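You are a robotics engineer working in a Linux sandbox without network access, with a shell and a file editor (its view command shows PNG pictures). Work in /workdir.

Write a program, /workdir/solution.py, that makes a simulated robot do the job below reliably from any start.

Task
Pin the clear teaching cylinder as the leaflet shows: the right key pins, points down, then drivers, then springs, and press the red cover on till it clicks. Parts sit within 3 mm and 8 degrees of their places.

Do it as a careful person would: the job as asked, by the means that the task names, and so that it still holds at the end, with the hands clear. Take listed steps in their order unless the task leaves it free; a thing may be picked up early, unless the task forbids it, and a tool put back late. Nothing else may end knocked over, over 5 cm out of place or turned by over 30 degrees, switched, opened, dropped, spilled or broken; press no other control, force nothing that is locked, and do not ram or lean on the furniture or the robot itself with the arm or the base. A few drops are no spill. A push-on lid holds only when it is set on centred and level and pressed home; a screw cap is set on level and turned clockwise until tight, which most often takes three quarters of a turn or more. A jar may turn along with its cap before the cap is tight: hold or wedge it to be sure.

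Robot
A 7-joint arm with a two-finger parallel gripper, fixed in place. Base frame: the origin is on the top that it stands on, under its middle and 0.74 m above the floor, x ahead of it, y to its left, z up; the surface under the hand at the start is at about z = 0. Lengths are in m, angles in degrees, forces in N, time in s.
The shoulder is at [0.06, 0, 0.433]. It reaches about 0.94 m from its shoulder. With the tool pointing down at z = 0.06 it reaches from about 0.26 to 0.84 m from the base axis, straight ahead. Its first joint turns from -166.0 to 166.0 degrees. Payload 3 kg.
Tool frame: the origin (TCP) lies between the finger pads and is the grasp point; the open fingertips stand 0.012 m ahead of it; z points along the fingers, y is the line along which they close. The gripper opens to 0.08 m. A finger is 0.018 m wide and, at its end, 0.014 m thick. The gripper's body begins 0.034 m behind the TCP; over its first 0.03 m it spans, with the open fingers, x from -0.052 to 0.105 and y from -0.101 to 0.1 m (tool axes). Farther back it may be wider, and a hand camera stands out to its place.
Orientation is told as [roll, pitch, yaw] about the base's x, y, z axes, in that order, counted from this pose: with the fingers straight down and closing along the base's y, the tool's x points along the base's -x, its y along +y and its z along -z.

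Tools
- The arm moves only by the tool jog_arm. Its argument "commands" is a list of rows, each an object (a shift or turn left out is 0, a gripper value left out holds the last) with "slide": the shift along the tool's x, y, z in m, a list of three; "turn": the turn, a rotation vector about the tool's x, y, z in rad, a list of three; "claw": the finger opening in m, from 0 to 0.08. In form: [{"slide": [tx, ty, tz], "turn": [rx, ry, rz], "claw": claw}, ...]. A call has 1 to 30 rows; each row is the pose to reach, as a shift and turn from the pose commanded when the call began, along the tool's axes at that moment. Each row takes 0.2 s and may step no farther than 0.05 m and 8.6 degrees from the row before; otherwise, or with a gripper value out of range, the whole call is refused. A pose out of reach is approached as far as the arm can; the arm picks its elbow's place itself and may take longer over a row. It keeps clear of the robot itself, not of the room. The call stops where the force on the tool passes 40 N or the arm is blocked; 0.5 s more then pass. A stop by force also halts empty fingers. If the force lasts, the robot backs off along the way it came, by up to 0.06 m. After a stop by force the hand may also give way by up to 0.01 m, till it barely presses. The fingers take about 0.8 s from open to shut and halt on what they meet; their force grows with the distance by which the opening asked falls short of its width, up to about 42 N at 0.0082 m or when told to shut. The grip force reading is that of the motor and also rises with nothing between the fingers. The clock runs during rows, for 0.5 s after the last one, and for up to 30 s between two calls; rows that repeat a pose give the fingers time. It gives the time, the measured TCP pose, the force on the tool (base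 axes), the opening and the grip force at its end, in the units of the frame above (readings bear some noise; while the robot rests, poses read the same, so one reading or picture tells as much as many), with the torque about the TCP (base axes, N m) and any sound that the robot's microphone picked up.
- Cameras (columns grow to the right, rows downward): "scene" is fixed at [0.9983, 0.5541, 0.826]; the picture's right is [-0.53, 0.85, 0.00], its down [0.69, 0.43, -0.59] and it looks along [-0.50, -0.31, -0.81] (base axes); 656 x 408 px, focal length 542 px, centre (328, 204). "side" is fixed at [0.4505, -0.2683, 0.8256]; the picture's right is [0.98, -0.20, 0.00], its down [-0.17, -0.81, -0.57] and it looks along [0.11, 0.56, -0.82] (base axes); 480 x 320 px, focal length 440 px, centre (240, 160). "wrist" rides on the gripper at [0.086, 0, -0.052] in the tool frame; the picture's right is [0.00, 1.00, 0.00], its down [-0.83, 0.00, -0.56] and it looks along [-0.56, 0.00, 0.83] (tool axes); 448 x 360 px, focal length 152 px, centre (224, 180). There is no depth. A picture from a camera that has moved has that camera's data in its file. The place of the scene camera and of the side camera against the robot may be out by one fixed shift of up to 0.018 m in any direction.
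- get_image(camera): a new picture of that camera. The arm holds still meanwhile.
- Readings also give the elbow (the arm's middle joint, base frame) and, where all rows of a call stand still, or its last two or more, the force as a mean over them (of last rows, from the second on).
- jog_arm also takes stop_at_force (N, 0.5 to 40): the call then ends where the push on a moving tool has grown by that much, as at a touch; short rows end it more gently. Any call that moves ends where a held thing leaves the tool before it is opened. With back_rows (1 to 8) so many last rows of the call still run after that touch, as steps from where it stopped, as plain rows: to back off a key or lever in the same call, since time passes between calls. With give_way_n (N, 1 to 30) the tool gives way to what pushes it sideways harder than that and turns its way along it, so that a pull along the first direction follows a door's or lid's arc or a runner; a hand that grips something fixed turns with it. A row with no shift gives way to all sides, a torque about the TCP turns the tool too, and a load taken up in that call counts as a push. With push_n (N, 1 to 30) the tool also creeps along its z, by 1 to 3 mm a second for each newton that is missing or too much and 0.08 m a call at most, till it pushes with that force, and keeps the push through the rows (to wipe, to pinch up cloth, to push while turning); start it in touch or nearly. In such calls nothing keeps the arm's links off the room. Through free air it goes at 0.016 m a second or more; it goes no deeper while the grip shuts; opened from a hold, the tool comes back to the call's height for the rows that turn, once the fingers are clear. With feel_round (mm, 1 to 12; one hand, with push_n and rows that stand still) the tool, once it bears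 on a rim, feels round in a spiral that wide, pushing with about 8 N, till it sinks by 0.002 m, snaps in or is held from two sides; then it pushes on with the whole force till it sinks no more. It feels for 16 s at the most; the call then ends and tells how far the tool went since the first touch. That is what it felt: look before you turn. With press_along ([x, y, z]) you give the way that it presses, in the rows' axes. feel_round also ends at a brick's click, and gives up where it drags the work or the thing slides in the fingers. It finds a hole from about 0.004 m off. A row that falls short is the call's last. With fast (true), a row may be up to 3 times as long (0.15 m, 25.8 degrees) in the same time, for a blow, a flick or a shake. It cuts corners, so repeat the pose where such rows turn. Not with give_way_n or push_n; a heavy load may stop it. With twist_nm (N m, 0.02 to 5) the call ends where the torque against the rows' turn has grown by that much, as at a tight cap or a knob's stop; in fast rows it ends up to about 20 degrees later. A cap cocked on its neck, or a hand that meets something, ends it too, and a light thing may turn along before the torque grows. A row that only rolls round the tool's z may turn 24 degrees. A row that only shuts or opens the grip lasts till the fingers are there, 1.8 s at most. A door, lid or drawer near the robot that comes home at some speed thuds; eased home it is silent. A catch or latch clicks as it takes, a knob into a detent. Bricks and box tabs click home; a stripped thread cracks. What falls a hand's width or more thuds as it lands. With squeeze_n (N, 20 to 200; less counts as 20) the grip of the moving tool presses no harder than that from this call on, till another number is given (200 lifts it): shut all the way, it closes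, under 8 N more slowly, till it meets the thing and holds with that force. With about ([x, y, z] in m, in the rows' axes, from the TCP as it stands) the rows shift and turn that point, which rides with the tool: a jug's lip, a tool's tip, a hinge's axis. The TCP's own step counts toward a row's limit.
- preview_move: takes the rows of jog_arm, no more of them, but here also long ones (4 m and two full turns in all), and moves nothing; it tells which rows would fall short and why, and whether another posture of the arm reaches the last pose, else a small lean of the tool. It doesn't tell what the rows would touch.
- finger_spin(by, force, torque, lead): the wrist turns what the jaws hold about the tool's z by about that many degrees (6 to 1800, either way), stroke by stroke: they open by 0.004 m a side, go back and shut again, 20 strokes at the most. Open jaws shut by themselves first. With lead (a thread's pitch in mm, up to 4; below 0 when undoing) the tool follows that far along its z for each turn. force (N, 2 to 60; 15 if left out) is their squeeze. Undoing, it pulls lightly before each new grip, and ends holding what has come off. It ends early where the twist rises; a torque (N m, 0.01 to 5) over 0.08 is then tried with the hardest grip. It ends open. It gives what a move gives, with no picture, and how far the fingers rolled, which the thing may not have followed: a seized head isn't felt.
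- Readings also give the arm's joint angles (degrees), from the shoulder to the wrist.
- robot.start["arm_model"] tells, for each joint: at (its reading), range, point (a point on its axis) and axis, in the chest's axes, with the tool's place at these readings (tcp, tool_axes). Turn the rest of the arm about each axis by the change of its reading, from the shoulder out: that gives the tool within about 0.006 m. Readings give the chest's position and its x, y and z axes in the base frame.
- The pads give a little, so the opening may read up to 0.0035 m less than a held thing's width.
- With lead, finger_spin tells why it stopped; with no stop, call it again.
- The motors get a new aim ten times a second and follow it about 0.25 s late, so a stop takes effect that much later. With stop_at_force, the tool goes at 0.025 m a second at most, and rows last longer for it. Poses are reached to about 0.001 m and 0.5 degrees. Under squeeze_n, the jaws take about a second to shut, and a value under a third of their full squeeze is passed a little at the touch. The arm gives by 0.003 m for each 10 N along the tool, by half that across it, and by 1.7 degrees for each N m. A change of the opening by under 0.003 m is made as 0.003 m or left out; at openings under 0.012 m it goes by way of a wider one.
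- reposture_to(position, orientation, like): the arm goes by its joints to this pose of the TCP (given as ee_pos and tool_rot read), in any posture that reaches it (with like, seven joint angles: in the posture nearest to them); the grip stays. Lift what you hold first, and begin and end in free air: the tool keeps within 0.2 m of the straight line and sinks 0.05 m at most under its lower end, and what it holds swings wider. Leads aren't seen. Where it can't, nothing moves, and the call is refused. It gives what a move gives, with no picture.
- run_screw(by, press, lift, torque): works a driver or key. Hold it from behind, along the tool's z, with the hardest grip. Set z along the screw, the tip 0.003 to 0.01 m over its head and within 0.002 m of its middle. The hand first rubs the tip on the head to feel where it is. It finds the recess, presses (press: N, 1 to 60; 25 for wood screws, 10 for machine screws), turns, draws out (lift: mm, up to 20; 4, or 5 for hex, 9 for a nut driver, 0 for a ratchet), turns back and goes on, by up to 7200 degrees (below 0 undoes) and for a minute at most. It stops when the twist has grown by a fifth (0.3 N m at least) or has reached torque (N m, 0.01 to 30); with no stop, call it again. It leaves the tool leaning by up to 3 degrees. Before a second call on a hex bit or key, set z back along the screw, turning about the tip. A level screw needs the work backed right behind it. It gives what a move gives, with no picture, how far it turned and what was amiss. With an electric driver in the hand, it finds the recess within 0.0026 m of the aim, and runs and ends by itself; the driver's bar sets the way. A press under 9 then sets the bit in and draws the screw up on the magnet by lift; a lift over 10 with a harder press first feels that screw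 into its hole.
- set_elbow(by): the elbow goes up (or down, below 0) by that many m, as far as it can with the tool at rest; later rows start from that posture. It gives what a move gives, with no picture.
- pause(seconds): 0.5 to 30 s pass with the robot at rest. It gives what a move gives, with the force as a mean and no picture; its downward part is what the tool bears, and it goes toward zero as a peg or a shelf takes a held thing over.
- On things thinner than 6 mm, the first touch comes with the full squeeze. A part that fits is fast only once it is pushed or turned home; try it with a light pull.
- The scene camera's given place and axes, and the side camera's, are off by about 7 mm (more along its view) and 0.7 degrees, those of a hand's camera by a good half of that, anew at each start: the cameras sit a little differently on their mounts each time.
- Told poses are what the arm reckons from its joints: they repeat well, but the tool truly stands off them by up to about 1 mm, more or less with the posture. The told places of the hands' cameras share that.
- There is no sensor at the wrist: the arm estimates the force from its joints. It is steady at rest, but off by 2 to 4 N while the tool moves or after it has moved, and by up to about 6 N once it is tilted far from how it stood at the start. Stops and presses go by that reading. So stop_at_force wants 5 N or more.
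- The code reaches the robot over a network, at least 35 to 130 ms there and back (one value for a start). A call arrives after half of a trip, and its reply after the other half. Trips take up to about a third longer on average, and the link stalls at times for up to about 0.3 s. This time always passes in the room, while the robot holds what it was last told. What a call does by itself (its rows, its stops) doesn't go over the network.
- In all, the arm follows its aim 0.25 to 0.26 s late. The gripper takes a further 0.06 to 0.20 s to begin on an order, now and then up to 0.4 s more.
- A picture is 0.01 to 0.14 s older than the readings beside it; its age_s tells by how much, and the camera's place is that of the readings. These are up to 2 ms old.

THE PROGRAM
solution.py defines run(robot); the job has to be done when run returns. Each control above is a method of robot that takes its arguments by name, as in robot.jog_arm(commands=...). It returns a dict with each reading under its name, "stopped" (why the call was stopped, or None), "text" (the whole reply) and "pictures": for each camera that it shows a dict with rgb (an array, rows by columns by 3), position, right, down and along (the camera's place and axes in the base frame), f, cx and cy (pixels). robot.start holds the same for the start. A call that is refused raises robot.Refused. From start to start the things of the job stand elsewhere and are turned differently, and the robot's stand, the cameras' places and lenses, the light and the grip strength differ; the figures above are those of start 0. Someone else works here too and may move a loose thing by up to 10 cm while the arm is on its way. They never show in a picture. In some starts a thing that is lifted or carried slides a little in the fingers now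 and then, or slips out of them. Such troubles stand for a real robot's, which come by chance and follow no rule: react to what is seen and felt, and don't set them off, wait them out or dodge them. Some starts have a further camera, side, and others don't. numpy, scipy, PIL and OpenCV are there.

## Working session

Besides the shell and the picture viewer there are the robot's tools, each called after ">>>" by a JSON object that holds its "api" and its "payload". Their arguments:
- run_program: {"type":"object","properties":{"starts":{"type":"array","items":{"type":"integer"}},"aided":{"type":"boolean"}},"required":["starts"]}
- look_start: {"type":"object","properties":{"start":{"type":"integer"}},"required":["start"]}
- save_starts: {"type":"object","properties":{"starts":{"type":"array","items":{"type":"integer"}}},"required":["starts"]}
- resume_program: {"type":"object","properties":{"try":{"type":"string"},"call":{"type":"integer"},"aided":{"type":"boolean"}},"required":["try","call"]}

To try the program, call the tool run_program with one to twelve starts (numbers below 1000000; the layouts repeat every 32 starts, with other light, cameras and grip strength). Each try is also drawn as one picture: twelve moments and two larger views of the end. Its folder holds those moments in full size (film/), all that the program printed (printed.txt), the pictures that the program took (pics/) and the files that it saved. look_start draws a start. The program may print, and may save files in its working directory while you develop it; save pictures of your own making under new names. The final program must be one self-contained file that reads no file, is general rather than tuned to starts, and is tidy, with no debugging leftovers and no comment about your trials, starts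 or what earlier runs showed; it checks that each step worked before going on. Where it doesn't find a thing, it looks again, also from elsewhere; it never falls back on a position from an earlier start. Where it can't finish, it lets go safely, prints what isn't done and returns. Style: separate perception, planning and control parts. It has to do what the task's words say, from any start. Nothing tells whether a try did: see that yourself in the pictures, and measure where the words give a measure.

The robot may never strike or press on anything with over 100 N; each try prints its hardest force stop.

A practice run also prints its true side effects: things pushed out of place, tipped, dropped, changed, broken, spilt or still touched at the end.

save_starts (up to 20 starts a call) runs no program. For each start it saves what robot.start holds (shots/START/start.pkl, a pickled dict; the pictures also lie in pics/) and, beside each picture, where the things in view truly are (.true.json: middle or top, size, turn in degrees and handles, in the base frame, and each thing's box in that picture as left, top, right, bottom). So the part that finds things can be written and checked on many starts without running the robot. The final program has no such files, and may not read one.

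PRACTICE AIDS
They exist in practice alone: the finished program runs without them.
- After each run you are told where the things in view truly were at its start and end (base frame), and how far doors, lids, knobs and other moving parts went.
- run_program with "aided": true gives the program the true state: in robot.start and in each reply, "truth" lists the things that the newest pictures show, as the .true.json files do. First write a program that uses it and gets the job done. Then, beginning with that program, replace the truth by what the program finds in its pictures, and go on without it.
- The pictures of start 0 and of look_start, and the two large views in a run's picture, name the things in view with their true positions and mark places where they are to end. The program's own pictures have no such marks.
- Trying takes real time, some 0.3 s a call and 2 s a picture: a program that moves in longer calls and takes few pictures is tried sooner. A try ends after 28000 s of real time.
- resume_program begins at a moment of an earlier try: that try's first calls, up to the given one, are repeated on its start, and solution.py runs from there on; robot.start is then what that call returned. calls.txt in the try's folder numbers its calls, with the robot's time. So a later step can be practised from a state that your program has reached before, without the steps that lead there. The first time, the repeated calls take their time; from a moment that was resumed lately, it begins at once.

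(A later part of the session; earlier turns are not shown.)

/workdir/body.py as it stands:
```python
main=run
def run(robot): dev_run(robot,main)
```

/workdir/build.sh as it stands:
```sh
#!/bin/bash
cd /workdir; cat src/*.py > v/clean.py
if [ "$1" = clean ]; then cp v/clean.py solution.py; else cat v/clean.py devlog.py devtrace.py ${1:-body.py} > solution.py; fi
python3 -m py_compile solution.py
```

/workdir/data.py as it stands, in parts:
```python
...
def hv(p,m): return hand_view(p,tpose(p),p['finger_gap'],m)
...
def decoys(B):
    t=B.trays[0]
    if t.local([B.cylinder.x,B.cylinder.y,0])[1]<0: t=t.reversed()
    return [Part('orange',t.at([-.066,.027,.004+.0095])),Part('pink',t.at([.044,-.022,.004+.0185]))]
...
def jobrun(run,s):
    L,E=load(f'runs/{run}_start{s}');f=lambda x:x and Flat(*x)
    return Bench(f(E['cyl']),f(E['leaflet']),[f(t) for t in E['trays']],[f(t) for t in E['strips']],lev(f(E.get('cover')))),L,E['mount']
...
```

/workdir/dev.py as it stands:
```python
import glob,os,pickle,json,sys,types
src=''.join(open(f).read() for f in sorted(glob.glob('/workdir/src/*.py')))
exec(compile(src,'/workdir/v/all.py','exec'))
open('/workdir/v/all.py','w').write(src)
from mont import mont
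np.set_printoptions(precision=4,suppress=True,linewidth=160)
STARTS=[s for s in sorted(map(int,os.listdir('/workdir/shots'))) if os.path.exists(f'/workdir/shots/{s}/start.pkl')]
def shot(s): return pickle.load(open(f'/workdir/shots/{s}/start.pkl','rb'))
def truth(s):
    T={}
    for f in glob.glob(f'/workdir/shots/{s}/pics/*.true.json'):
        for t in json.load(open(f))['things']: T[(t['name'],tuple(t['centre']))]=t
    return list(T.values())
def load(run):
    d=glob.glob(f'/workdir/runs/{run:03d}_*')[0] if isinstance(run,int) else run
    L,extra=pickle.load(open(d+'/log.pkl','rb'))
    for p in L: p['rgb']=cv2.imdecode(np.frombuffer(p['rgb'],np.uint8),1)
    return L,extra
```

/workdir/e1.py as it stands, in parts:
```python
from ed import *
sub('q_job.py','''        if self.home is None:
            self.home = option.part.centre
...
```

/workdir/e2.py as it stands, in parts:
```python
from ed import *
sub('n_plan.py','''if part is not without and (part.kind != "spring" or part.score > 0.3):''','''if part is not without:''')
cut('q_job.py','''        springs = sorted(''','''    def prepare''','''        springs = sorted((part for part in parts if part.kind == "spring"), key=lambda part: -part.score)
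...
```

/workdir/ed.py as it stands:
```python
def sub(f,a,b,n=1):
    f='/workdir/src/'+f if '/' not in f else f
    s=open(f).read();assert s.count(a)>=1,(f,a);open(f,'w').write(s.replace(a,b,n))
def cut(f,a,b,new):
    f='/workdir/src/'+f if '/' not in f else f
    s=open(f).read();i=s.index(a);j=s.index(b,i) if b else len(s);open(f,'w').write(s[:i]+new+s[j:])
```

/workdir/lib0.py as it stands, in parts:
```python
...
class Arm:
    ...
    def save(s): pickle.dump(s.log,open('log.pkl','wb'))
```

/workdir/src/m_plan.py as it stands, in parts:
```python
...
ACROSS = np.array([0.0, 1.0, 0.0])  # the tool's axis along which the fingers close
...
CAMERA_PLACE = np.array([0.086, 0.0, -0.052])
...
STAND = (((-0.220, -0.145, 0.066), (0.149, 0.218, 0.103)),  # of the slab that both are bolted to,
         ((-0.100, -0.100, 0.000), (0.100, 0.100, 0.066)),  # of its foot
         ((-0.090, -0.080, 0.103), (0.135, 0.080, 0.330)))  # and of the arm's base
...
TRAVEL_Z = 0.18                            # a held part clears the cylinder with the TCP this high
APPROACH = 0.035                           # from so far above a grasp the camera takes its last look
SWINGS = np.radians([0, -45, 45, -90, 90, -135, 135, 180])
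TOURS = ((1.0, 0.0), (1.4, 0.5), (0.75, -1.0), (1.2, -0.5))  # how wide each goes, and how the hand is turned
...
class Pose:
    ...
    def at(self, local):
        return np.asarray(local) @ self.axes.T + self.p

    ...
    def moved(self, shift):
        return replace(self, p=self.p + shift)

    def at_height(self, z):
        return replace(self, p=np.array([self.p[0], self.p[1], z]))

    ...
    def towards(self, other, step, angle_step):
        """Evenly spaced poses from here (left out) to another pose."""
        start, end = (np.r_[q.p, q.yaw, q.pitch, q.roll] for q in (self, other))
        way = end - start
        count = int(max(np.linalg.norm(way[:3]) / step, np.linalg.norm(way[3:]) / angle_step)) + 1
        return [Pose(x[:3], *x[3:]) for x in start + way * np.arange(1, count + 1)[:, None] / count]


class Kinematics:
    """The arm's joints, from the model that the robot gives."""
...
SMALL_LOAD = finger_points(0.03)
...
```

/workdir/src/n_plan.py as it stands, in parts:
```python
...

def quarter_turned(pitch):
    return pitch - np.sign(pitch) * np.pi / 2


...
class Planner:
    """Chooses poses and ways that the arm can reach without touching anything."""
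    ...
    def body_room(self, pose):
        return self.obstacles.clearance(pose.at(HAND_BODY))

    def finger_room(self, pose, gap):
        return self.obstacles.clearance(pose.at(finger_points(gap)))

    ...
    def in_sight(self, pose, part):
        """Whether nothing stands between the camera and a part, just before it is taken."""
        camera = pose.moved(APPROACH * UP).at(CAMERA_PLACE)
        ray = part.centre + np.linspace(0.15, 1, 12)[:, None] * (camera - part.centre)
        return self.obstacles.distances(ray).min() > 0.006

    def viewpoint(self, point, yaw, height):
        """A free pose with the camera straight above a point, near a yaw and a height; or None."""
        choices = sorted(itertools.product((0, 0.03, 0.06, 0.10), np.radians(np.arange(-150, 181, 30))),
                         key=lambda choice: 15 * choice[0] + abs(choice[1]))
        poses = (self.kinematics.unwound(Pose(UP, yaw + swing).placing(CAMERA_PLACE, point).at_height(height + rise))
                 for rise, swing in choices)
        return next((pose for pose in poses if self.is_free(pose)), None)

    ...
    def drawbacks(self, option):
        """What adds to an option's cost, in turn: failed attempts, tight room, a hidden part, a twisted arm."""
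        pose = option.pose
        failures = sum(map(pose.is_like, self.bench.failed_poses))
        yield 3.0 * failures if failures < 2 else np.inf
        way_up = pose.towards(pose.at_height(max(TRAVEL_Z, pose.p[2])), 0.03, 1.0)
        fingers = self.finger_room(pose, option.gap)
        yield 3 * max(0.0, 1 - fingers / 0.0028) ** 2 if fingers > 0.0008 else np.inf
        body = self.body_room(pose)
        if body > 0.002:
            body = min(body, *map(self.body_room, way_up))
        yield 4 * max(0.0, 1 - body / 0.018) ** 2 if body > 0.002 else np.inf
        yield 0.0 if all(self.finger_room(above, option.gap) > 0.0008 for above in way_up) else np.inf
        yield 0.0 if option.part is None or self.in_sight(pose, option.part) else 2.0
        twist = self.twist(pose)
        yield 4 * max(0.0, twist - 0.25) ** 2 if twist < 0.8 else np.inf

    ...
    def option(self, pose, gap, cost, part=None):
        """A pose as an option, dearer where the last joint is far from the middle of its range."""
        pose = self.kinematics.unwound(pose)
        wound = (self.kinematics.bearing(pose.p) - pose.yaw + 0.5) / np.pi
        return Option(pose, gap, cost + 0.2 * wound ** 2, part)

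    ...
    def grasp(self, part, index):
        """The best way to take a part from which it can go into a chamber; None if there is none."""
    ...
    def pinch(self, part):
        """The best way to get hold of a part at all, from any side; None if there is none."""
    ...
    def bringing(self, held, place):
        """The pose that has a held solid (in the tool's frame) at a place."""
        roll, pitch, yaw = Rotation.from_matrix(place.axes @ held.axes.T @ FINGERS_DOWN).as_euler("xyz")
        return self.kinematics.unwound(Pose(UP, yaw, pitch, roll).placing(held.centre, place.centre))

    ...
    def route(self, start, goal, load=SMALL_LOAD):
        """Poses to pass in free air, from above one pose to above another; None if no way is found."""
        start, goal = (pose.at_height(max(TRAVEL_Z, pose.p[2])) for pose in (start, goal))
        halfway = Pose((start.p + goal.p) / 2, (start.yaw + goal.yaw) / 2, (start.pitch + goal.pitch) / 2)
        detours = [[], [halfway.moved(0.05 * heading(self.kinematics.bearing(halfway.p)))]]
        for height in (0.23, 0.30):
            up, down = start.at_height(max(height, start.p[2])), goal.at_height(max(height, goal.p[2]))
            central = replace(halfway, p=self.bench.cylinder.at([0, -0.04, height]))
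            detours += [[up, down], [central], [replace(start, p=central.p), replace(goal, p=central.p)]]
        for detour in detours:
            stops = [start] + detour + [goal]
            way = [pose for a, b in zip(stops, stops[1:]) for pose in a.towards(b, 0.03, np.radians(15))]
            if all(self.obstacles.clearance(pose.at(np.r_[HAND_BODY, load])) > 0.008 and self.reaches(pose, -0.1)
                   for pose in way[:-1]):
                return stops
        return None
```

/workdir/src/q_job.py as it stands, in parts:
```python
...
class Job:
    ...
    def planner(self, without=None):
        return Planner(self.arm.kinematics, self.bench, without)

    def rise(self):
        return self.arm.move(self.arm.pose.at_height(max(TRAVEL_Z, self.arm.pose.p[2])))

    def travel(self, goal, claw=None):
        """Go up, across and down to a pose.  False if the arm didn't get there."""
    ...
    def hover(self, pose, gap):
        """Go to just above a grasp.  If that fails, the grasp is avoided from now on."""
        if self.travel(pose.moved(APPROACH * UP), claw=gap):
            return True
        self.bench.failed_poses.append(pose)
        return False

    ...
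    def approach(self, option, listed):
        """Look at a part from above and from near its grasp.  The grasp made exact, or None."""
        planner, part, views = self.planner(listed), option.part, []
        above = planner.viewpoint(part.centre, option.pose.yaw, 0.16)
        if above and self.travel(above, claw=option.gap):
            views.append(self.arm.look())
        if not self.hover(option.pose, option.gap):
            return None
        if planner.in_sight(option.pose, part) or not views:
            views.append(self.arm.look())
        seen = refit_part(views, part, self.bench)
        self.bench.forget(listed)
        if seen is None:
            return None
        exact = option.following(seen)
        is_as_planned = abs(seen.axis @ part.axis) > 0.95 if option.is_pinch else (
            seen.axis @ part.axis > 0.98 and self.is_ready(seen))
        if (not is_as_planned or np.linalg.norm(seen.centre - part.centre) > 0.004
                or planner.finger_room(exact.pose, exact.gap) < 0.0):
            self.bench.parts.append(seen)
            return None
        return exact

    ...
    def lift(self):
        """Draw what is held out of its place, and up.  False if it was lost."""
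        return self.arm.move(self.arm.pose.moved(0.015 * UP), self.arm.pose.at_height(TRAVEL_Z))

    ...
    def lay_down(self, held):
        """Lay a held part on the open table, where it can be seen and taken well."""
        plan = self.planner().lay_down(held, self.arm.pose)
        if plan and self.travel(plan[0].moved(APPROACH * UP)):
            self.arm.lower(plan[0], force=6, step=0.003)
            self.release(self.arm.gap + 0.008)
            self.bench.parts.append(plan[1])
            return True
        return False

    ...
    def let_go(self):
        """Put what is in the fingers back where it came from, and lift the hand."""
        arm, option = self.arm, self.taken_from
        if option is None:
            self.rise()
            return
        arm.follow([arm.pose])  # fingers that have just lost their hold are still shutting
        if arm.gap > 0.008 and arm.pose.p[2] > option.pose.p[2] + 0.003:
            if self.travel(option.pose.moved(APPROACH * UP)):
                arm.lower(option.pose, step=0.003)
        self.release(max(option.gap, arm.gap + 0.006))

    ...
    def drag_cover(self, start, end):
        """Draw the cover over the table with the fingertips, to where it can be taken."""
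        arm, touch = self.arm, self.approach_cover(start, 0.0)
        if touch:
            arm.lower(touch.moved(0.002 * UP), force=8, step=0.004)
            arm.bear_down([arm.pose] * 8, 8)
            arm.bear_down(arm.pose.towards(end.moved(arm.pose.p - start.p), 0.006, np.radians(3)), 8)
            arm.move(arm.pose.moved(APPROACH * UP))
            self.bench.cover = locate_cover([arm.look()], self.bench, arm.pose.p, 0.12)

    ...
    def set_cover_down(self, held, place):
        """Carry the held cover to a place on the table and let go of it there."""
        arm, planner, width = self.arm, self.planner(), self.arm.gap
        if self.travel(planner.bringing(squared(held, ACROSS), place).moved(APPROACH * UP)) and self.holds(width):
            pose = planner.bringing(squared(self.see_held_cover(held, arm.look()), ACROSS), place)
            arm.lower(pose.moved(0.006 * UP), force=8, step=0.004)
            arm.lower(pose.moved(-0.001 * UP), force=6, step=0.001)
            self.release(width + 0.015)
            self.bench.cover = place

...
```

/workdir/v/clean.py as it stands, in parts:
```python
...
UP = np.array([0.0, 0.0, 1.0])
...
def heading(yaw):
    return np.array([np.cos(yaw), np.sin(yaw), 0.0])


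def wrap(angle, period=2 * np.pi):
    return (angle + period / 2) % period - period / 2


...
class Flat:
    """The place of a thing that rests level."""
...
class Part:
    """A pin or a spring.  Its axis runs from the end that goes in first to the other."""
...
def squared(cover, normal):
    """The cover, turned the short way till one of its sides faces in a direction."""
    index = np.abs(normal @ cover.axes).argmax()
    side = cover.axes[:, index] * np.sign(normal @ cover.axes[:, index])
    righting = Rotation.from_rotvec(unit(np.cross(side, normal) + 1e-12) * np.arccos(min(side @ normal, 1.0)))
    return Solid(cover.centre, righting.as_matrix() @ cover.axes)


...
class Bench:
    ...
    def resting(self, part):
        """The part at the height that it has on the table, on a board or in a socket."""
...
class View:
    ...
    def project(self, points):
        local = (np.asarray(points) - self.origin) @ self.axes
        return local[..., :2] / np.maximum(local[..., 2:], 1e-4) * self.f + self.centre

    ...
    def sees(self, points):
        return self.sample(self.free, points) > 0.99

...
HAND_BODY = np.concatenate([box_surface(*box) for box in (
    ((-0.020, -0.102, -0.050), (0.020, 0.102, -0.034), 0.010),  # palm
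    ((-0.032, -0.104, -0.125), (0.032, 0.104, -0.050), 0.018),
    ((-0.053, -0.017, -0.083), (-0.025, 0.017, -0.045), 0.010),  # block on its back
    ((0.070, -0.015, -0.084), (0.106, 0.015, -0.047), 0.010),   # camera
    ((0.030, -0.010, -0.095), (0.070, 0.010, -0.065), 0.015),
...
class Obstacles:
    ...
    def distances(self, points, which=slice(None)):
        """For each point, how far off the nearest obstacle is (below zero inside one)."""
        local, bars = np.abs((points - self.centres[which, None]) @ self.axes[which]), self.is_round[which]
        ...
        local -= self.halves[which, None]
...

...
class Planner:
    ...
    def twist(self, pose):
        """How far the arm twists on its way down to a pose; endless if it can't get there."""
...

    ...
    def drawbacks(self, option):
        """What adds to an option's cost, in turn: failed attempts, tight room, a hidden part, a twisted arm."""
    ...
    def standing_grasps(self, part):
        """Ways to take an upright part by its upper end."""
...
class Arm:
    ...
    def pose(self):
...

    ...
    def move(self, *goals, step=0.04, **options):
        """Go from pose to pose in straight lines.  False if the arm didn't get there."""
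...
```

```bash
cd /workdir; python3 - <<'E'
from ed import *
sub('n_plan.py','''def quarter_turned(pitch):''','''def is_under_slab(pose):
    """Whether the stand's slab overhangs the fingertips, or what they hold."""
    (low, high), tips = np.array(STAND[0]), pose.at(SMALL_LOAD[SMALL_LOAD[:, 2] > 0])
    return pose.p[2] < low[2] and ((tips > low - 0.012) & (tips < high + 0.012))[:, :2].all(1).any()


def above(pose):
    """Where the hand waits before it goes to a pose: over it, or else low and drawn back from the slab."""
    if is_under_slab(pose):
        return pose.moved(LIFT * UP + 0.055 * np.sin(pose.pitch) * heading(pose.yaw))
    return pose.moved(APPROACH * UP)


def way_up(pose):
    """The stops between a pose and free air."""
    if is_under_slab(pose):
        return [pose.moved(LIFT * UP), above(pose), above(pose).at_height(TRAVEL_Z)]
    return [pose.at_height(max(TRAVEL_Z, pose.p[2]))]


def poses_along(stops):
    """Poses close enough together to test a way by."""
    return [pose for start, end in zip(stops, stops[1:]) for pose in start.towards(end, 0.03, np.radians(15))]


def quarter_turned(pitch):''')
sub('m_plan.py','''SWINGS = ''','''LIFT = 0.016                               # by so much a part is drawn up to get it out of its socket
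SWINGS = ''')
sub('n_plan.py','camera = pose.moved(APPROACH * UP).at(CAMERA_PLACE)','camera = above(pose).at(CAMERA_PLACE)')
sub('n_plan.py','''        way_up = pose.towards(pose.at_height(max(TRAVEL_Z, pose.p[2])), 0.03, 1.0)
''','')
sub('n_plan.py','''        body = self.body_room(pose)
        if body > 0.002:
            body = min(body, *map(self.body_room, way_up))''','''        body, way = self.body_room(pose), poses_along([pose] + way_up(pose))
        if body > 0.002:
            body = min(body, *map(self.body_room, way))''')
sub('n_plan.py','all(self.finger_room(above, option.gap) > 0.0008 for above in way_up)','all(self.finger_room(passing, option.gap) > 0.0008 for passing in way)')
sub('n_plan.py','''            way = [pose for a, b in zip(stops, stops[1:]) for pose in a.towards(b, 0.03, np.radians(15))]
''','')
sub('n_plan.py','for pose in way[:-1]):','for pose in poses_along(stops)[:-1]):')
sub('n_plan.py','start, goal = (pose.at_height(max(TRAVEL_Z, pose.p[2])) for pose in (start, goal))','start, goal = way_up(start)[-1], goal.at_height(max(TRAVEL_Z, goal.p[2]))')
sub('q_job.py','return self.arm.move(self.arm.pose.at_height(max(TRAVEL_Z, self.arm.pose.p[2])))','return self.arm.move(*way_up(self.arm.pose))')
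sub('q_job.py','if self.travel(pose.moved(APPROACH * UP), claw=gap):','if self.travel(above(pose), claw=gap):')
sub('q_job.py','self.arm.move(self.arm.pose.moved(0.015 * UP), self.arm.pose.at_height(TRAVEL_Z))','self.arm.move(self.arm.pose.moved(LIFT * UP), *way_up(self.arm.pose))')
sub('q_job.py','self.travel(plan[0].moved(APPROACH * UP))','self.travel(above(plan[0]))')
sub('q_job.py','self.travel(option.pose.moved(APPROACH * UP))','self.travel(above(option.pose))')
sub('q_job.py','arm.move(arm.pose.moved(APPROACH * UP))','arm.move(above(arm.pose))')
sub('q_job.py','self.travel(planner.bringing(squared(held, ACROSS), place).moved(APPROACH * UP))','self.travel(above(planner.bringing(squared(held, ACROSS), place)))')
sub('q_job.py','''        above = planner.viewpoint(part.centre, option.pose.yaw, 0.16)
        if above and self.travel(above, claw=option.gap):''','''        overhead = planner.viewpoint(part.centre, option.pose.yaw, 0.16)
        if overhead and self.travel(overhead, claw=option.gap):''')
E
grep -n "above\b" src/*.py | grep -v '"""' | cut -c1-150
cat > t114.py <<'E'
from data import *
import time
B,L,m=jobrun('049',24);K=Kinematics(shot(24));B.parts=decoys(B)
for c in [(.132,.2207),(.132,.215),(.12,.21),(.10,.225),(.05,.225),(.152,.2),(.152,.15),(.145,.1),(.172,.234)]:
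  for ax in (UP,heading(0),heading(np.pi/2),heading(-np.pi/2)):
    p=B.resting(Part('driver',np.r_[c,0],ax,score=.5));B.parts=decoys(B)+[p];t=time.time()
    P=Planner(K,B,p);g=P.grasp(p,4) or P.pinch(p)
    print(c,ax.round(),g and ('pinch' if g.is_pinch else 'grasp',(g.pose.p*1e3).round(),np.degrees([g.pose.yaw,g.pose.pitch]).round(),g.gap,round(g.cost,2),is_under_slab(g.pose),'body %.1f'%(P.body_room(g.pose)*1e3)),'%.1fs'%(time.time()-t))
E
python3 t114.py
```

```text
src/f_parts.py:104:    def from_above(self, part):
src/f_parts.py:114:        standing, lying, leaning = map(self.from_above, fits)
src/f_parts.py:210:    if len(views) > 1 and part.kind != "spring":  # a spring is too faint from above to tell its posture
src/f_parts.py:212:        if part.leans or fitter.from_above(other) > 1.15 * fitter.from_above(fit):
src/m_plan.py:18:APPROACH = 0.035                           # from so far above a grasp the camera takes its last look
src/n_plan.py:37:def above(pose):
src/n_plan.py:47:        return [pose.moved(LIFT * UP), above(pose), above(pose).at_height(TRAVEL_Z)]
src/n_plan.py:117:        camera = above(pose).at(CAMERA_PLACE)
src/q_job.py:36:        if self.travel(above(pose), claw=gap):
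src/q_job.py:203:        if plan and self.travel(above(plan[0])):
src/q_job.py:271:            if self.travel(above(option.pose)):
src/q_job.py:343:            arm.move(above(arm.pose))
src/q_job.py:367:        if self.travel(above(planner.bringing(squared(held, ACROSS), place))) and self.holds(width):
(0.132, 0.2207) [0. 0. 1.] ('grasp', array([132., 223.,  28.]), array([83., 35.]), 0.028, np.float64(6.25), np.True_, 'body 3.2') 1.5s
(0.132, 0.2207) [1. 0. 0.] ('grasp', array([143., 221.,  27.]), array([ 0., 45.]), 0.028, np.float64(5.27), np.True_, 'body 3.9') 0.1s
(0.132, 0.2207) [0. 1. 0.] ('pinch', array([132., 220.,  29.]), array([90., 33.]), np.float64(0.030000000000000002), np.float64(0.41), np.True_, 'body 2.7') 15.0s
(0.132, 0.2207) [ 0. -1.  0.] ('pinch', array([132., 220.,  29.]), array([90., 33.]), np.float64(0.030000000000000006), np.float64(0.41), np.True_, 'body 2.7') 15.0s
(0.132, 0.215) [0. 0. 1.] ('pinch', array([141., 216.,  28.]), array([ 8., 52.]), np.float64(0.03), np.float64(0.14), np.True_, 'body 4.4') 13.7s
(0.132, 0.215) [1. 0. 0.] ('grasp', array([143., 215.,  27.]), array([ 0., 45.]), 0.028, np.float64(5.27), np.True_, 'body 3.9') 0.1s
(0.132, 0.215) [0. 1. 0.] ('pinch', array([141., 215.,  28.]), array([ 0., 52.]), np.float64(0.038), np.float64(1.27), np.True_, 'body 4.4') 15.0s
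(0.132, 0.215) [ 0. -1.  0.] ('pinch', array([141., 215.,  28.]), array([ 0., 52.]), np.float64(0.038), np.float64(1.27), np.True_, 'body 4.4') 14.6s
(0.12, 0.21) [0. 0. 1.] None 11.9s
(0.12, 0.21) [1. 0. 0.] None 13.0s
(0.12, 0.21) [0. 1. 0.] None 13.0s
(0.12, 0.21) [ 0. -1.  0.] None 13.4s
(0.1, 0.225) [0. 0. 1.] ('pinch', array([100., 225.,  29.]), array([90., 33.]), np.float64(0.03), np.float64(0.93), np.True_, 'body 3.5') 13.9s
(0.1, 0.225) [1. 0. 0.] None 5.6s
(0.1, 0.225) [0. 1. 0.] None 6.1s
(0.1, 0.225) [ 0. -1.  0.] None 6.0s
(0.05, 0.225) [0. 0. 1.] ('grasp', array([ 50., 228.,  28.]), array([90., 45.]), 0.028, np.float64(5.11), np.True_, 'body 3.1') 1.7s
(0.05, 0.225) [1. 0. 0.] None 14.9s
(0.05, 0.225) [0. 1. 0.] None 15.2s
(0.05, 0.225) [ 0. -1.  0.] None 15.5s
(0.152, 0.2) [0. 0. 1.] ('grasp', array([155., 201.,  28.]), array([22., 45.]), 0.028, np.float64(3.61), np.True_, 'body 8.1') 1.2s
(0.152, 0.2) [1. 0. 0.] None 3.7s
(0.152, 0.2) [0. 1. 0.] None 3.7s
(0.152, 0.2) [ 0. -1.  0.] None 3.7s
(0.152, 0.15) [0. 0. 1.] ('grasp', array([155., 150.,  28.]), array([ 0., 45.]), 0.028, np.float64(3.65), np.True_, 'body 8.1') 1.7s
(0.152, 0.15) [1. 0. 0.] ('pinch', array([161., 150.,  18.]), array([ 0., 52.]), np.float64(0.03), np.float64(-1.06), np.True_, 'body 4.4') 10.9s
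(0.152, 0.15) [0. 1. 0.] ('pinch', array([161., 150.,  18.]), array([ 0., 52.]), np.float64(0.038), np.float64(-0.74), np.True_, 'body 4.4') 11.7s
(0.152, 0.15) [ 0. -1.  0.] ('pinch', array([161., 150.,  18.]), array([ 0., 52.]), np.float64(0.038), np.float64(-0.74), np.True_, 'body 4.4') 11.0s
(0.145, 0.1) [0. 0. 1.] ('pinch', array([154., 100.,  24.]), array([ 0., 52.]), np.float64(0.03), np.float64(-2.06), np.True_, 'body 5.0') 12.0s
(0.145, 0.1) [1. 0. 0.] None 10.2s
(0.145, 0.1) [0. 1. 0.] None 10.7s
(0.145, 0.1) [ 0. -1.  0.] None 11.3s
(0.172, 0.234) [0. 0. 1.] ('grasp', array([172., 236.,  28.]), array([90., 25.]), 0.028, np.float64(2.33), np.True_, 'body 8.0') 1.3s
(0.172, 0.234) [1. 0. 0.] ('grasp', array([183., 234.,  27.]), array([ 0., 45.]), 0.028, np.float64(1.3), np.False_, 'body 11.2') 0.2s
(0.172, 0.234) [0. 1. 0.] ('grasp', array([172., 243.,  26.]), array([90., 22.]), 0.028, np.float64(2.32), np.False_, 'body 8.0') 0.1s
(0.172, 0.234) [ 0. -1.  0.] ('grasp', array([172., 243.,  26.]), array([90., 22.]), 0.028, np.float64(2.32), np.False_, 'body 8.0') 0.1s
```

```bash
cd /workdir; cat > t115.py <<'E'
from data import *
B,L,m=jobrun('049',24);K=Kinematics(shot(24));B.parts=decoys(B)
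p=B.resting(Part('driver',np.r_[.132,.2207,0],UP,score=.5));B.parts=decoys(B)+[p]
P=Planner(K,B,p)
for o in P.standing_grasps(p):
    y,pi=np.degrees([wrap(o.pose.yaw),o.pose.pitch])
    if o.gap>.025 and pi>30 and -10<y<130 and o.pose.p[2]<.03:
        pts=o.pose.at(HAND_BODY);d=P.obstacles.distances(pts);i=d.argmin()
        way=poses_along([o.pose]+way_up(o.pose))
        dr=[]
        for x in P.drawbacks(o):
            dr.append(round(float(x),2))
            if x==np.inf: break
        if d[i]>0: print('%.0f %.0f'%(y,pi),'body %.1f'%(d[i]*1e3),(HAND_BODY[i]*1e3).round(),(pts[i]*1e3).round(),'way %.1f'%(min(map(P.body_room,way))*1e3),'fing %.1f'%(min(P.finger_room(w,o.gap) for w in way)*1e3),dr,'tw %.2f'%P.twist(o.pose))
E
python3 t115.py; diff -r src src_048 | head -80
```

```text
0 52 body 1.5 [  20. -102.  -34.] [150. 119.  65.] way 0.6 fing 0.3 [0.0, 0.0, inf] tw 0.25
7 52 body 1.7 [ 20.  -5. -34.] [150. 218.  65.] way 1.1 fing 1.7 [0.0, 0.0, inf] tw 0.21
38 45 body 2.0 [ 20. -15. -34.] [151. 217.  67.] way -3.1 fing 5.0 [0.0, 0.0, inf] tw 0.11
45 45 body 2.7 [ 20. -15. -34.] [151. 219.  67.] way -1.4 fing 6.1 [0.0, 0.0, inf] tw 0.08
60 35 body 0.1 [ 20. -15. -34.] [147. 218.  68.] way 0.1 fing 6.3 [0.0, 0.0, inf] tw 0.06
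67 35 body 1.0 [ 32. -17. -50.] [150. 218.  88.] way -3.7 fing 7.1 [0.0, 0.0, inf] tw 0.02
75 35 body 0.7 [ -75.    0. -105.] [164. 340.  71.] way 1.3 fing 7.6 [0.0, 0.0, inf] tw 0.02
83 35 body 3.2 [ -75.  -25. -105.] [173. 340.  71.] way 3.2 fing 8.4 [0.0, 0.0, 2.72, 0.0, 2.0, 0.0] tw 0.05
83 45 body 3.9 [ -75.  -25. -105.] [174. 346.  50.] way -7.0 fing 9.5 [0.0, 0.0, inf] tw 0.03
90 35 body 2.9 [ -75.  -25. -105.] [157. 345.  71.] way 1.6 fing 6.5 [0.0, 0.0, inf] tw 0.10
90 45 body 2.8 [ -75.  -25. -128.] [157. 367.  65.] way -6.6 fing 9.5 [0.0, 0.0, inf] tw 0.05
diff -r src/m_plan.py src_048/m_plan.py
19d18
< LIFT = 0.016                               # by so much a part is drawn up to get it out of its socket
diff -r src/n_plan.py src_048/n_plan.py
31,55d30
< def is_under_slab(pose):
<     """Whether the stand's slab overhangs the fingertips, or what they hold."""
<     (low, high), tips = np.array(STAND[0]), pose.at(SMALL_LOAD[SMALL_LOAD[:, 2] > 0])
<     return pose.p[2] < low[2] and ((tips > low - 0.012) & (tips < high + 0.012))[:, :2].all(1).any()
< 
< 
< def above(pose):
<     """Where the hand waits before it goes to a pose: over it, or else low and drawn back from the slab."""
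<     if is_under_slab(pose):
<         return pose.moved(LIFT * UP + 0.055 * np.sin(pose.pitch) * heading(pose.yaw))
<     return pose.moved(APPROACH * UP)
< 
< 
< def way_up(pose):
<     """The stops between a pose and free air."""
<     if is_under_slab(pose):
<         return [pose.moved(LIFT * UP), above(pose), above(pose).at_height(TRAVEL_Z)]
<     return [pose.at_height(max(TRAVEL_Z, pose.p[2]))]
< 
< 
< def poses_along(stops):
<     """Poses close enough together to test a way by."""
<     return [pose for start, end in zip(stops, stops[1:]) for pose in start.towards(end, 0.03, np.radians(15))]
< 
< 
117c92
<         camera = above(pose).at(CAMERA_PLACE)
---
>         camera = pose.moved(APPROACH * UP).at(CAMERA_PLACE)
144a120
>         way_up = pose.towards(pose.at_height(max(TRAVEL_Z, pose.p[2])), 0.03, 1.0)
147c123
<         body, way = self.body_room(pose), poses_along([pose] + way_up(pose))
---
>         body = self.body_room(pose)
149c125
<             body = min(body, *map(self.body_room, way))
---
>             body = min(body, *map(self.body_room, way_up))
151c127
<         yield 0.0 if all(self.finger_room(passing, option.gap) > 0.0008 for passing in way) else np.inf
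---
>         yield 0.0 if all(self.finger_room(above, option.gap) > 0.0008 for above in way_up) else np.inf
393c369
<         start, goal = way_up(start)[-1], goal.at_height(max(TRAVEL_Z, goal.p[2]))
---
>         start, goal = (pose.at_height(max(TRAVEL_Z, pose.p[2])) for pose in (start, goal))
401a378
>             way = [pose for a, b in zip(stops, stops[1:]) for pose in a.towards(b, 0.03, np.radians(15))]
403c380
<                    for pose in poses_along(stops)[:-1]):
---
>                    for pose in way[:-1]):
diff -r src/q_job.py src_048/q_job.py
21c21
<         return self.arm.move(*way_up(self.arm.pose))
---
>         return self.arm.move(self.arm.pose.at_height(max(TRAVEL_Z, self.arm.pose.p[2])))
36c36
<         if self.travel(above(pose), claw=gap):
---
>         if self.travel(pose.moved(APPROACH * UP), claw=gap):
154,155c154,155
<         overhead = planner.viewpoint(part.centre, option.pose.yaw, 0.16)
<         if overhead and self.travel(overhead, claw=option.gap):
---
>         above = planner.viewpoint(part.centre, option.pose.yaw, 0.16)
>         if above and self.travel(above, claw=option.gap):
179c179
<         return self.arm.move(self.arm.pose.moved(LIFT * UP), *way_up(self.arm.pose))
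---
>         return self.arm.move(self.arm.pose.moved(0.015 * UP), self.arm.pose.at_height(TRAVEL_Z))
203c203
<         if plan and self.travel(above(plan[0])):
---
```

```bash
cd /workdir; cat > t116.py <<'E'
from data import *
from PIL import Image
B,L,m=jobrun('049',24)
pt=np.array([.132,.2205,.015]);out=[]
W=[p for p in L if p['cam']=='wrist']
V=[(hv(p,m),p['call']) for p in W]
V=[x for x in V if x[0].sees(pt[None])[0]]
V.sort(key=lambda x:np.linalg.norm(x[0].origin-pt))
lo,hi=np.array(STAND[0]);seen=[]
for v,c in V:
    if any(np.linalg.norm(v.origin-o)<.02 for o in seen): continue
    seen.append(v.origin)
    k=4;im=cv2.resize(np.clip(v.rgb,0,255).astype(np.uint8),None,fx=k,fy=k,interpolation=cv2.INTER_CUBIC)
    for z,col in((lo[2],(0,255,0)),(hi[2],(255,0,255))):
        pts=np.r_[np.linspace([hi[0],hi[1]-.08,z],[hi[0],hi[1],z],9),np.linspace([hi[0],hi[1],z],[hi[0]-.08,hi[1],z],9)]
        for x,y in ((v.project(pts)+.5)*k).astype(int): cv2.circle(im,(x,y),2,col,-1)
    x,y=(v.project(pt+[0,0,.03])*k).astype(int);h=180
    im=cv2.copyMakeBorder(im,h,h,h,h,cv2.BORDER_CONSTANT)[y:y+2*h,x:x+2*h].copy()
    cv2.putText(im,'%d %s'%(c,(v.origin*1e3).round()),(3,14),0,.5,(255,255,0),1);out.append(im)
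    if len(out)==8: break
Image.fromarray(np.vstack([np.hstack(out[:4]),np.hstack(out[4:])])).save('v/slab.png')
E
python3 t116.py
```

```text
Traceback (most recent call last):
  File "/workdir/t116.py", line 19, in <module>
    cv2.putText(im,'%d %s'%(c,(v.origin*1e3).round()),(3,14),0,.5,(255,255,0),1);out.append(im)
    ~~~~~~~~~~~^^^^^^^^^^^^^^^^^^^^^^^^^^^^^^^^^^^^^^^^^^^^^^^^^^^^^^^^^^^^^^^^^
cv2.error: OpenCV(4.12.0) :-1: error: (-5:Bad argument) in function 'putText'
> Overload resolution failed:
>  - Layout of the output array img is incompatible with cv::Mat
>  - Expected Ptr<cv::UMat> for argument 'img'
```

View /workdir/v/slab.png

```text
The path /workdir/v/slab.png does not exist. Please provide a valid path.
```

```bash
cd /workdir; sed -i 's/^V=\[x for x in V if x\[0\].sees(pt\[None\])\[0\]\]/V=[x for x in V if x[0].sees(pt[None]+[[0,0,0],[0,0,.03]]).all()]/' t116.py; python3 t116.py
```

```text
(no output)
```

View /workdir/v/slab.png

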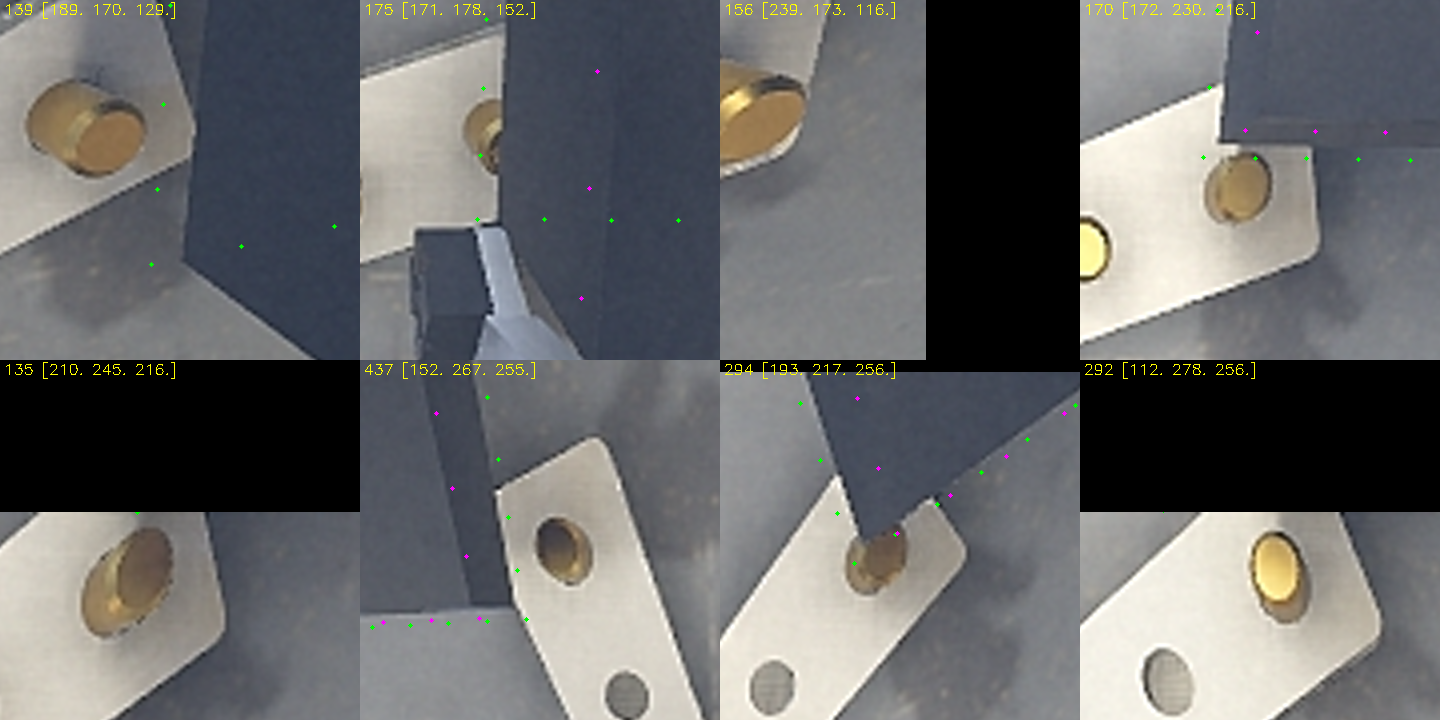

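```bash
cd /workdir; python3 - <<'E'
from ed import *
cut('n_plan.py','def above(pose):','def way_up','''def above(pose):
    """Where the hand waits before it goes to a pose: over it, or else low and drawn back from under the slab."""
    lengths = (0.01, 0.02, 0.03, 0.04) if is_under_slab(pose) else ()
    drawn_back = (pose.moved(LIFT * UP + length * heading(pose.yaw)) for length in lengths)
    return next(itertools.filterfalse(is_under_slab, drawn_back), pose.moved(APPROACH * UP))


''')
sub('q_job.py','''        overhead = planner.viewpoint(part.centre, option.pose.yaw, 0.16)
''','''        overhead = planner.viewpoint(part.centre + above(option.pose).p - option.pose.p, option.pose.yaw, 0.16)
''')
E
cat > t117.py <<'E'
from data import *
import time
B,L,m=jobrun('049',24);K=Kinematics(shot(24));c0=B.cylinder;rng=np.random.default_rng(int(sys.argv[1]))
for i in range(12):
    B.cylinder=Flat(c0.x+rng.normal(0,.003),c0.y+rng.normal(0,.003),c0.yaw+rng.normal(0,.02))
    p=B.resting(Part('driver',np.r_[np.array([.132,.2205])+rng.normal(0,.001,2),0],UP,score=.5));B.parts=decoys(B)+[p];t=time.time()
    P=Planner(K,B,p);g=P.grasp(p,4) or P.pinch(p)
    print(g and ('pinch' if g.is_pinch else 'grasp',(g.pose.p*1e3).round(),np.degrees([g.pose.yaw,g.pose.pitch]).round(),g.gap,'%.2f'%g.cost,((above(g.pose).p-g.pose.p)*1e3).round(),'body %.1f'%(min(map(P.body_room,[g.pose]+poses_along([g.pose]+way_up(g.pose))))*1e3)),'%.1fs'%(time.time()-t),flush=True)
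E
python3 t117.py 0 > v/a0.txt & python3 t117.py 1 > v/a1.txt; wait; cat v/a0.txt v/a1.txt | sed 's/array//g'
```

```text
('grasp', ([132., 222.,  28.]), ([90., 35.]), 0.028, '6.17', ([ 0., 30., 16.]), 'body 3.4') 1.8s
('grasp', ([131., 222.,  32.]), ([90., 35.]), 0.028, '5.71', ([ 0., 30., 16.]), 'body 6.0') 1.7s
('grasp', ([132., 222.,  28.]), ([82., 35.]), 0.028, '6.03', ([ 4., 30., 16.]), 'body 3.8') 1.7s
('grasp', ([133., 224.,  28.]), ([82., 35.]), 0.028, '6.59', ([ 4., 30., 16.]), 'body 2.3') 1.7s
('grasp', ([134., 224.,  32.]), ([52., 45.]), 0.028, '5.05', ([24., 32., 16.]), 'body 3.3') 1.7s
('grasp', ([132., 223.,  28.]), ([83., 35.]), 0.028, '6.46', ([ 4., 30., 16.]), 'body 2.6') 1.7s
('grasp', ([133., 223.,  28.]), ([83., 35.]), 0.028, '5.93', ([ 4., 30., 16.]), 'body 4.1') 1.8s
('grasp', ([133., 224.,  28.]), ([90., 35.]), 0.028, '6.36', ([ 0., 20., 16.]), 'body 2.9') 1.9s
('grasp', ([135., 223.,  32.]), ([52., 45.]), 0.028, '5.12', ([24., 32., 16.]), 'body 3.1') 1.9s
('grasp', ([134., 224.,  32.]), ([83., 35.]), 0.028, '5.65', ([ 4., 30., 16.]), 'body 6.2') 1.9s
('grasp', ([133., 221.,  28.]), ([83., 35.]), 0.028, '6.48', ([ 4., 30., 16.]), 'body 2.5') 1.8s
('grasp', ([131., 222.,  28.]), ([90., 35.]), 0.028, '5.90', ([ 0., 30., 16.]), 'body 4.1') 1.8s
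('grasp', ([131., 224.,  28.]), ([90., 35.]), 0.028, '5.90', ([ 0., 30., 16.]), 'body 4.1') 1.8s
('grasp', ([133., 223.,  32.]), ([83., 35.]), 0.028, '6.91', ([ 4., 30., 16.]), 'body 2.5') 1.7s
('grasp', ([134., 222.,  32.]), ([52., 45.]), 0.028, '5.36', ([24., 32., 16.]), 'body 2.4') 1.8s
('grasp', ([131., 223.,  28.]), ([90., 35.]), 0.028, '6.02', ([ 0., 30., 16.]), 'body 3.8') 1.7s
('grasp', ([133., 220.,  28.]), ([90., 35.]), 0.028, '5.90', ([ 0., 30., 16.]), 'body 4.1') 1.7s
('grasp', ([133., 223.,  28.]), ([82., 35.]), 0.028, '5.90', ([ 4., 30., 16.]), 'body 4.1') 1.7s
('grasp', ([137., 221.,  28.]), ([ 0., 52.]), 0.028, '7.23', ([40.,  0., 16.]), 'body 2.7') 1.9s
('grasp', ([132., 223.,  28.]), ([83., 35.]), 0.028, '6.10', ([ 4., 30., 16.]), 'body 3.6') 1.9s
('grasp', ([131., 223.,  28.]), ([83., 35.]), 0.028, '6.33', ([ 4., 30., 16.]), 'body 2.9') 1.8s
('grasp', ([133., 224.,  28.]), ([83., 35.]), 0.028, '5.90', ([ 4., 30., 16.]), 'body 4.1') 1.9s
('pinch', ([131., 221.,  29.]), ([90., 33.]), np.float64(0.03), '-0.64', ([ 0., 30., 16.]), 'body 3.4') 16.7s
('grasp', ([132., 222.,  32.]), ([52., 45.]), 0.028, '5.11', ([24., 32., 16.]), 'body 3.1') 1.7s
```

```bash
cd /workdir; ./build.sh body.py
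```

```text
(no output)
```

>>> {"api": "run_program", "payload": {"starts": [24,29,27,22], "aided": true}}

```text
start 24: the program ran to its end; ended at 596 s after 373 calls; force stops 3, the hardest at 40 N; side effects: none; picture: runs/051_start24/film.png
truly, at the start (base frame, m): green key pin middle [0.268, 0.531, 0.018], turned 88.0 degrees; brass driver pin middle [0.291, 0.274, 0.015], turned 109.0 degrees; pin spring middle [0.271, 0.683, 0.012], turned -135.0 degrees; red key pin middle [0.265, 0.443, 0.015], turned 88.0 degrees; brass driver pin middle [0.251, 0.261, 0.015], turned 109.0 degrees; pin spring middle [0.263, 0.603, 0.016], turned 81.0 degrees; purple key pin middle [0.386, 0.553, 0.017], turned 2.0 degrees; brass driver pin middle [0.212, 0.247, 0.015], turned 109.0 degrees; pin spring middle [0.222, 0.609, 0.016], turned 81.0 degrees; yellow key pin middle [0.267, 0.487, 0.017], turned 88.0 degrees; brass driver pin middle [0.172, 0.234, 0.015], turned 109.0 degrees; pin spring middle [0.18, 0.615, 0.016], turned 81.0 degrees; blue key pin middle [0.385, 0.399, 0.016], turned -127.0 degrees; brass driver pin middle [0.132, 0.22, 0.015], turned 109.0 degrees; pin spring middle [0.066, 0.483, 0.012], turned 72.0 degrees; red spring cover middle [0.093, 0.701, 0.008], turned 177.0 degrees
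truly, at the end (base frame, m): green key pin middle [0.164, 0.416, 0.067], turned 82.0 degrees; brass driver pin middle [0.163, 0.5, 0.092], turned 36.0 degrees; pin spring middle [0.163, 0.416, 0.115], turned -59.0 degrees; red key pin middle [0.164, 0.436, 0.07], turned 89.0 degrees; brass driver pin middle [0.163, 0.437, 0.092], turned -147.0 degrees; pin spring middle [0.163, 0.458, 0.115], turned 164.0 degrees; purple key pin middle [0.163, 0.458, 0.064], turned 101.0 degrees; brass driver pin middle [0.163, 0.416, 0.092], turned 37.0 degrees; pin spring middle [0.163, 0.5, 0.115], turned 170.0 degrees; yellow key pin middle [0.162, 0.478, 0.069], turned 103.0 degrees; brass driver pin middle [0.163, 0.458, 0.092], turned 90.0 degrees; pin spring middle [0.163, 0.437, 0.115], turned 0.0 degrees; blue key pin middle [0.162, 0.5, 0.066], turned -30.0 degrees; brass driver pin middle [0.163, 0.479, 0.092], turned -143.0 degrees; pin spring middle [0.162, 0.479, 0.115], turned 79.0 degrees; red spring cover middle [0.163, 0.458, 0.129], turned 91.0 degrees
Done: the key pins, drivers and springs are in, and the cover has clicked.

start 29: the program ran to its end; ended at 3586 s after 1396 calls; force stops 1, the hardest at 40 N; side effects: none; picture: runs/051_start29/film.png
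truly, at the start (base frame, m): green key pin middle [0.618, -0.321, 0.018], turned 0.0 degrees; brass driver pin middle [0.398, -0.412, 0.015], turned 8.0 degrees; pin spring middle [0.729, -0.439, 0.012], turned 162.0 degrees; red key pin middle [0.53, -0.321, 0.015], turned 0.0 degrees; brass driver pin middle [0.392, -0.37, 0.015], turned 8.0 degrees; pin spring middle [0.711, -0.316, 0.016], turned 2.0 degrees; purple key pin middle [0.609, -0.434, 0.017], turned -24.0 degrees; brass driver pin middle [0.386, -0.329, 0.015], turned 8.0 degrees; pin spring middle [0.665, -0.271, 0.007], turned -103.0 degrees; yellow key pin middle [0.574, -0.321, 0.017], turned 0.0 degrees; brass driver pin middle [0.381, -0.287, 0.015], turned 8.0 degrees; pin spring middle [0.673, -0.25, 0.007], turned -64.0 degrees; blue key pin middle [0.528, -0.427, 0.016], turned 145.0 degrees; brass driver pin middle [0.375, -0.245, 0.015], turned 8.0 degrees; pin spring middle [0.706, -0.19, 0.016], turned 2.0 degrees; red spring cover middle [0.817, -0.26, 0.008], turned 74.0 degrees
truly, at the end (base frame, m): green key pin middle [0.52, -0.214, 0.067], turned -1.0 degrees; brass driver pin middle [0.52, -0.214, 0.092], turned -60.0 degrees; pin spring middle [0.519, -0.214, 0.115], turned 77.0 degrees; red key pin middle [0.541, -0.214, 0.07], turned 34.0 degrees; brass driver pin middle [0.582, -0.214, 0.092], turned -53.0 degrees; pin spring middle [0.54, -0.214, 0.115], turned 94.0 degrees; purple key pin middle [0.562, -0.213, 0.064], turned 56.0 degrees; brass driver pin middle [0.561, -0.214, 0.092], turned 99.0 degrees; pin spring middle [0.665, -0.271, 0.007], turned -103.0 degrees; yellow key pin middle [0.582, -0.214, 0.069], turned 17.0 degrees; brass driver pin middle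 [0.54, -0.214, 0.092], turned 99.0 degrees; pin spring middle [0.673, -0.25, 0.007], turned -64.0 degrees; blue key pin middle [0.603, -0.214, 0.066], turned 79.0 degrees; brass driver pin middle [0.603, -0.214, 0.092], turned -102.0 degrees; pin spring middle [0.562, -0.214, 0.115], turned 42.0 degrees; red spring cover middle [0.817, -0.26, 0.008], turned 74.0 degrees
Stopped: no spring could be put into chamber 4. Not done: spring in chamber 4, spring in chamber 5, the cover.

start 27: the program ran to its end; ended at 651 s after 372 calls; force stops 3, the hardest at 40 N; side effects: none; picture: runs/051_start27/film.png
truly, at the start (base frame, m): green key pin middle [0.638, 0.309, 0.018], turned 41.0 degrees; brass driver pin middle [0.465, 0.065, 0.015], turned 28.0 degrees; pin spring middle [0.738, 0.281, 0.012], turned 56.0 degrees; red key pin middle [0.571, 0.252, 0.015], turned 41.0 degrees; brass driver pin middle [0.445, 0.102, 0.015], turned 28.0 degrees; pin spring middle [0.766, 0.431, 0.012], turned -165.0 degrees; purple key pin middle [0.62, 0.228, 0.021], turned 41.0 degrees; brass driver pin middle [0.425, 0.139, 0.015], turned 28.0 degrees; pin spring middle [0.641, 0.381, 0.012], turned 147.0 degrees; yellow key pin middle [0.604, 0.281, 0.017], turned 41.0 degrees; brass driver pin middle [0.406, 0.177, 0.015], turned 28.0 degrees; pin spring middle [0.639, 0.443, 0.016], turned 45.0 degrees; blue key pin middle [0.578, 0.105, 0.016], turned 126.0 degrees; brass driver pin middle [0.386, 0.214, 0.015], turned 28.0 degrees; pin spring middle [0.431, 0.508, 0.012], turned 85.0 degrees; red spring cover middle [0.671, 0.56, 0.008], turned 135.0 degrees
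truly, at the end (base frame, m): green key pin middle [0.483, 0.321, 0.067], turned 60.0 degrees; brass driver pin middle [0.527, 0.366, 0.092], turned 126.0 degrees; pin spring middle [0.512, 0.351, 0.115], turned 140.0 degrees; red key pin middle [0.497, 0.336, 0.07], turned 59.0 degrees; brass driver pin middle [0.541, 0.381, 0.092], turned 123.0 degrees; pin spring middle [0.482, 0.321, 0.115], turned -73.0 degrees; purple key pin middle [0.512, 0.351, 0.064], turned 123.0 degrees; brass driver pin middle [0.483, 0.32, 0.092], turned 106.0 degrees; pin spring middle [0.497, 0.335, 0.115], turned -121.0 degrees; yellow key pin middle [0.526, 0.366, 0.069], turned 51.0 degrees; brass driver pin middle [0.497, 0.336, 0.092], turned 103.0 degrees; pin spring middle [0.526, 0.366, 0.115], turned 107.0 degrees; blue key pin middle [0.54, 0.381, 0.066], turned -136.0 degrees; brass driver pin middle [0.512, 0.351, 0.092], turned 53.0 degrees; pin spring middle [0.541, 0.381, 0.115], turned 96.0 degrees; red spring cover middle [0.512, 0.351, 0.128], turned 46.0 degrees
Done: the key pins, drivers and springs are in, and the cover has clicked.

start 22: the program ran to its end; ended at 611 s after 366 calls; force stops 0; side effects: none; picture: runs/051_start22/film.png
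truly, at the start (base frame, m): green key pin middle [0.319, 0.478, 0.018], turned -137.0 degrees; brass driver pin middle [0.493, 0.638, 0.015], turned -133.0 degrees; pin spring middle [0.23, 0.497, 0.012], turned -41.0 degrees; red key pin middle [0.383, 0.538, 0.015], turned -137.0 degrees; brass driver pin middle [0.523, 0.609, 0.015], turned -133.0 degrees; pin spring middle [0.221, 0.394, 0.016], turned -135.0 degrees; purple key pin middle [0.333, 0.56, 0.021], turned -137.0 degrees; brass driver pin middle [0.554, 0.58, 0.015], turned -133.0 degrees; pin spring middle [0.268, 0.402, 0.012], turned -135.0 degrees; yellow key pin middle [0.351, 0.508, 0.017], turned -137.0 degrees; brass driver pin middle [0.585, 0.552, 0.015], turned -133.0 degrees; pin spring middle [0.386, 0.276, 0.012], turned 162.0 degrees; blue key pin middle [0.342, 0.661, 0.016], turned -90.0 degrees; brass driver pin middle [0.553, 0.416, 0.011], turned -46.0 degrees; pin spring middle [0.366, 0.196, 0.012], turned -136.0 degrees; red spring cover middle [0.103, 0.326, 0.008], turned 66.0 degrees
truly, at the end (base frame, m): green key pin middle [0.43, 0.451, 0.067], turned -161.0 degrees; brass driver pin middle [0.4, 0.422, 0.092], turned -57.0 degrees; pin spring middle [0.43, 0.451, 0.115], turned 22.0 degrees; red key pin middle [0.415, 0.436, 0.07], turned -146.0 degrees; brass driver pin middle [0.385, 0.406, 0.092], turned -108.0 degrees; purple key pin middle [0.4, 0.421, 0.064], turned -95.0 degrees; brass driver pin middle [0.37, 0.392, 0.092], turned -88.0 degrees; yellow key pin middle [0.385, 0.406, 0.069], turned -153.0 degrees; brass driver pin middle [0.415, 0.436, 0.092], turned -82.0 degrees; pin spring middle [0.384, 0.406, 0.115], turned 137.0 degrees; blue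 key pin middle [0.37, 0.392, 0.066], turned -56.0 degrees; brass driver pin middle [0.43, 0.451, 0.092], turned -43.0 degrees; pin spring middle [0.4, 0.421, 0.115], turned 143.0 degrees; red spring cover middle [0.4, 0.421, 0.128], turned 45.0 degrees; teaching cylinder middle [0.415, 0.436, 0.064], turned -135.0 degrees; pink key pin middle [0.301, 0.529, 0.023], turned -137.0 degrees
Done: the key pins, drivers and springs are in, and the cover has clicked.
```

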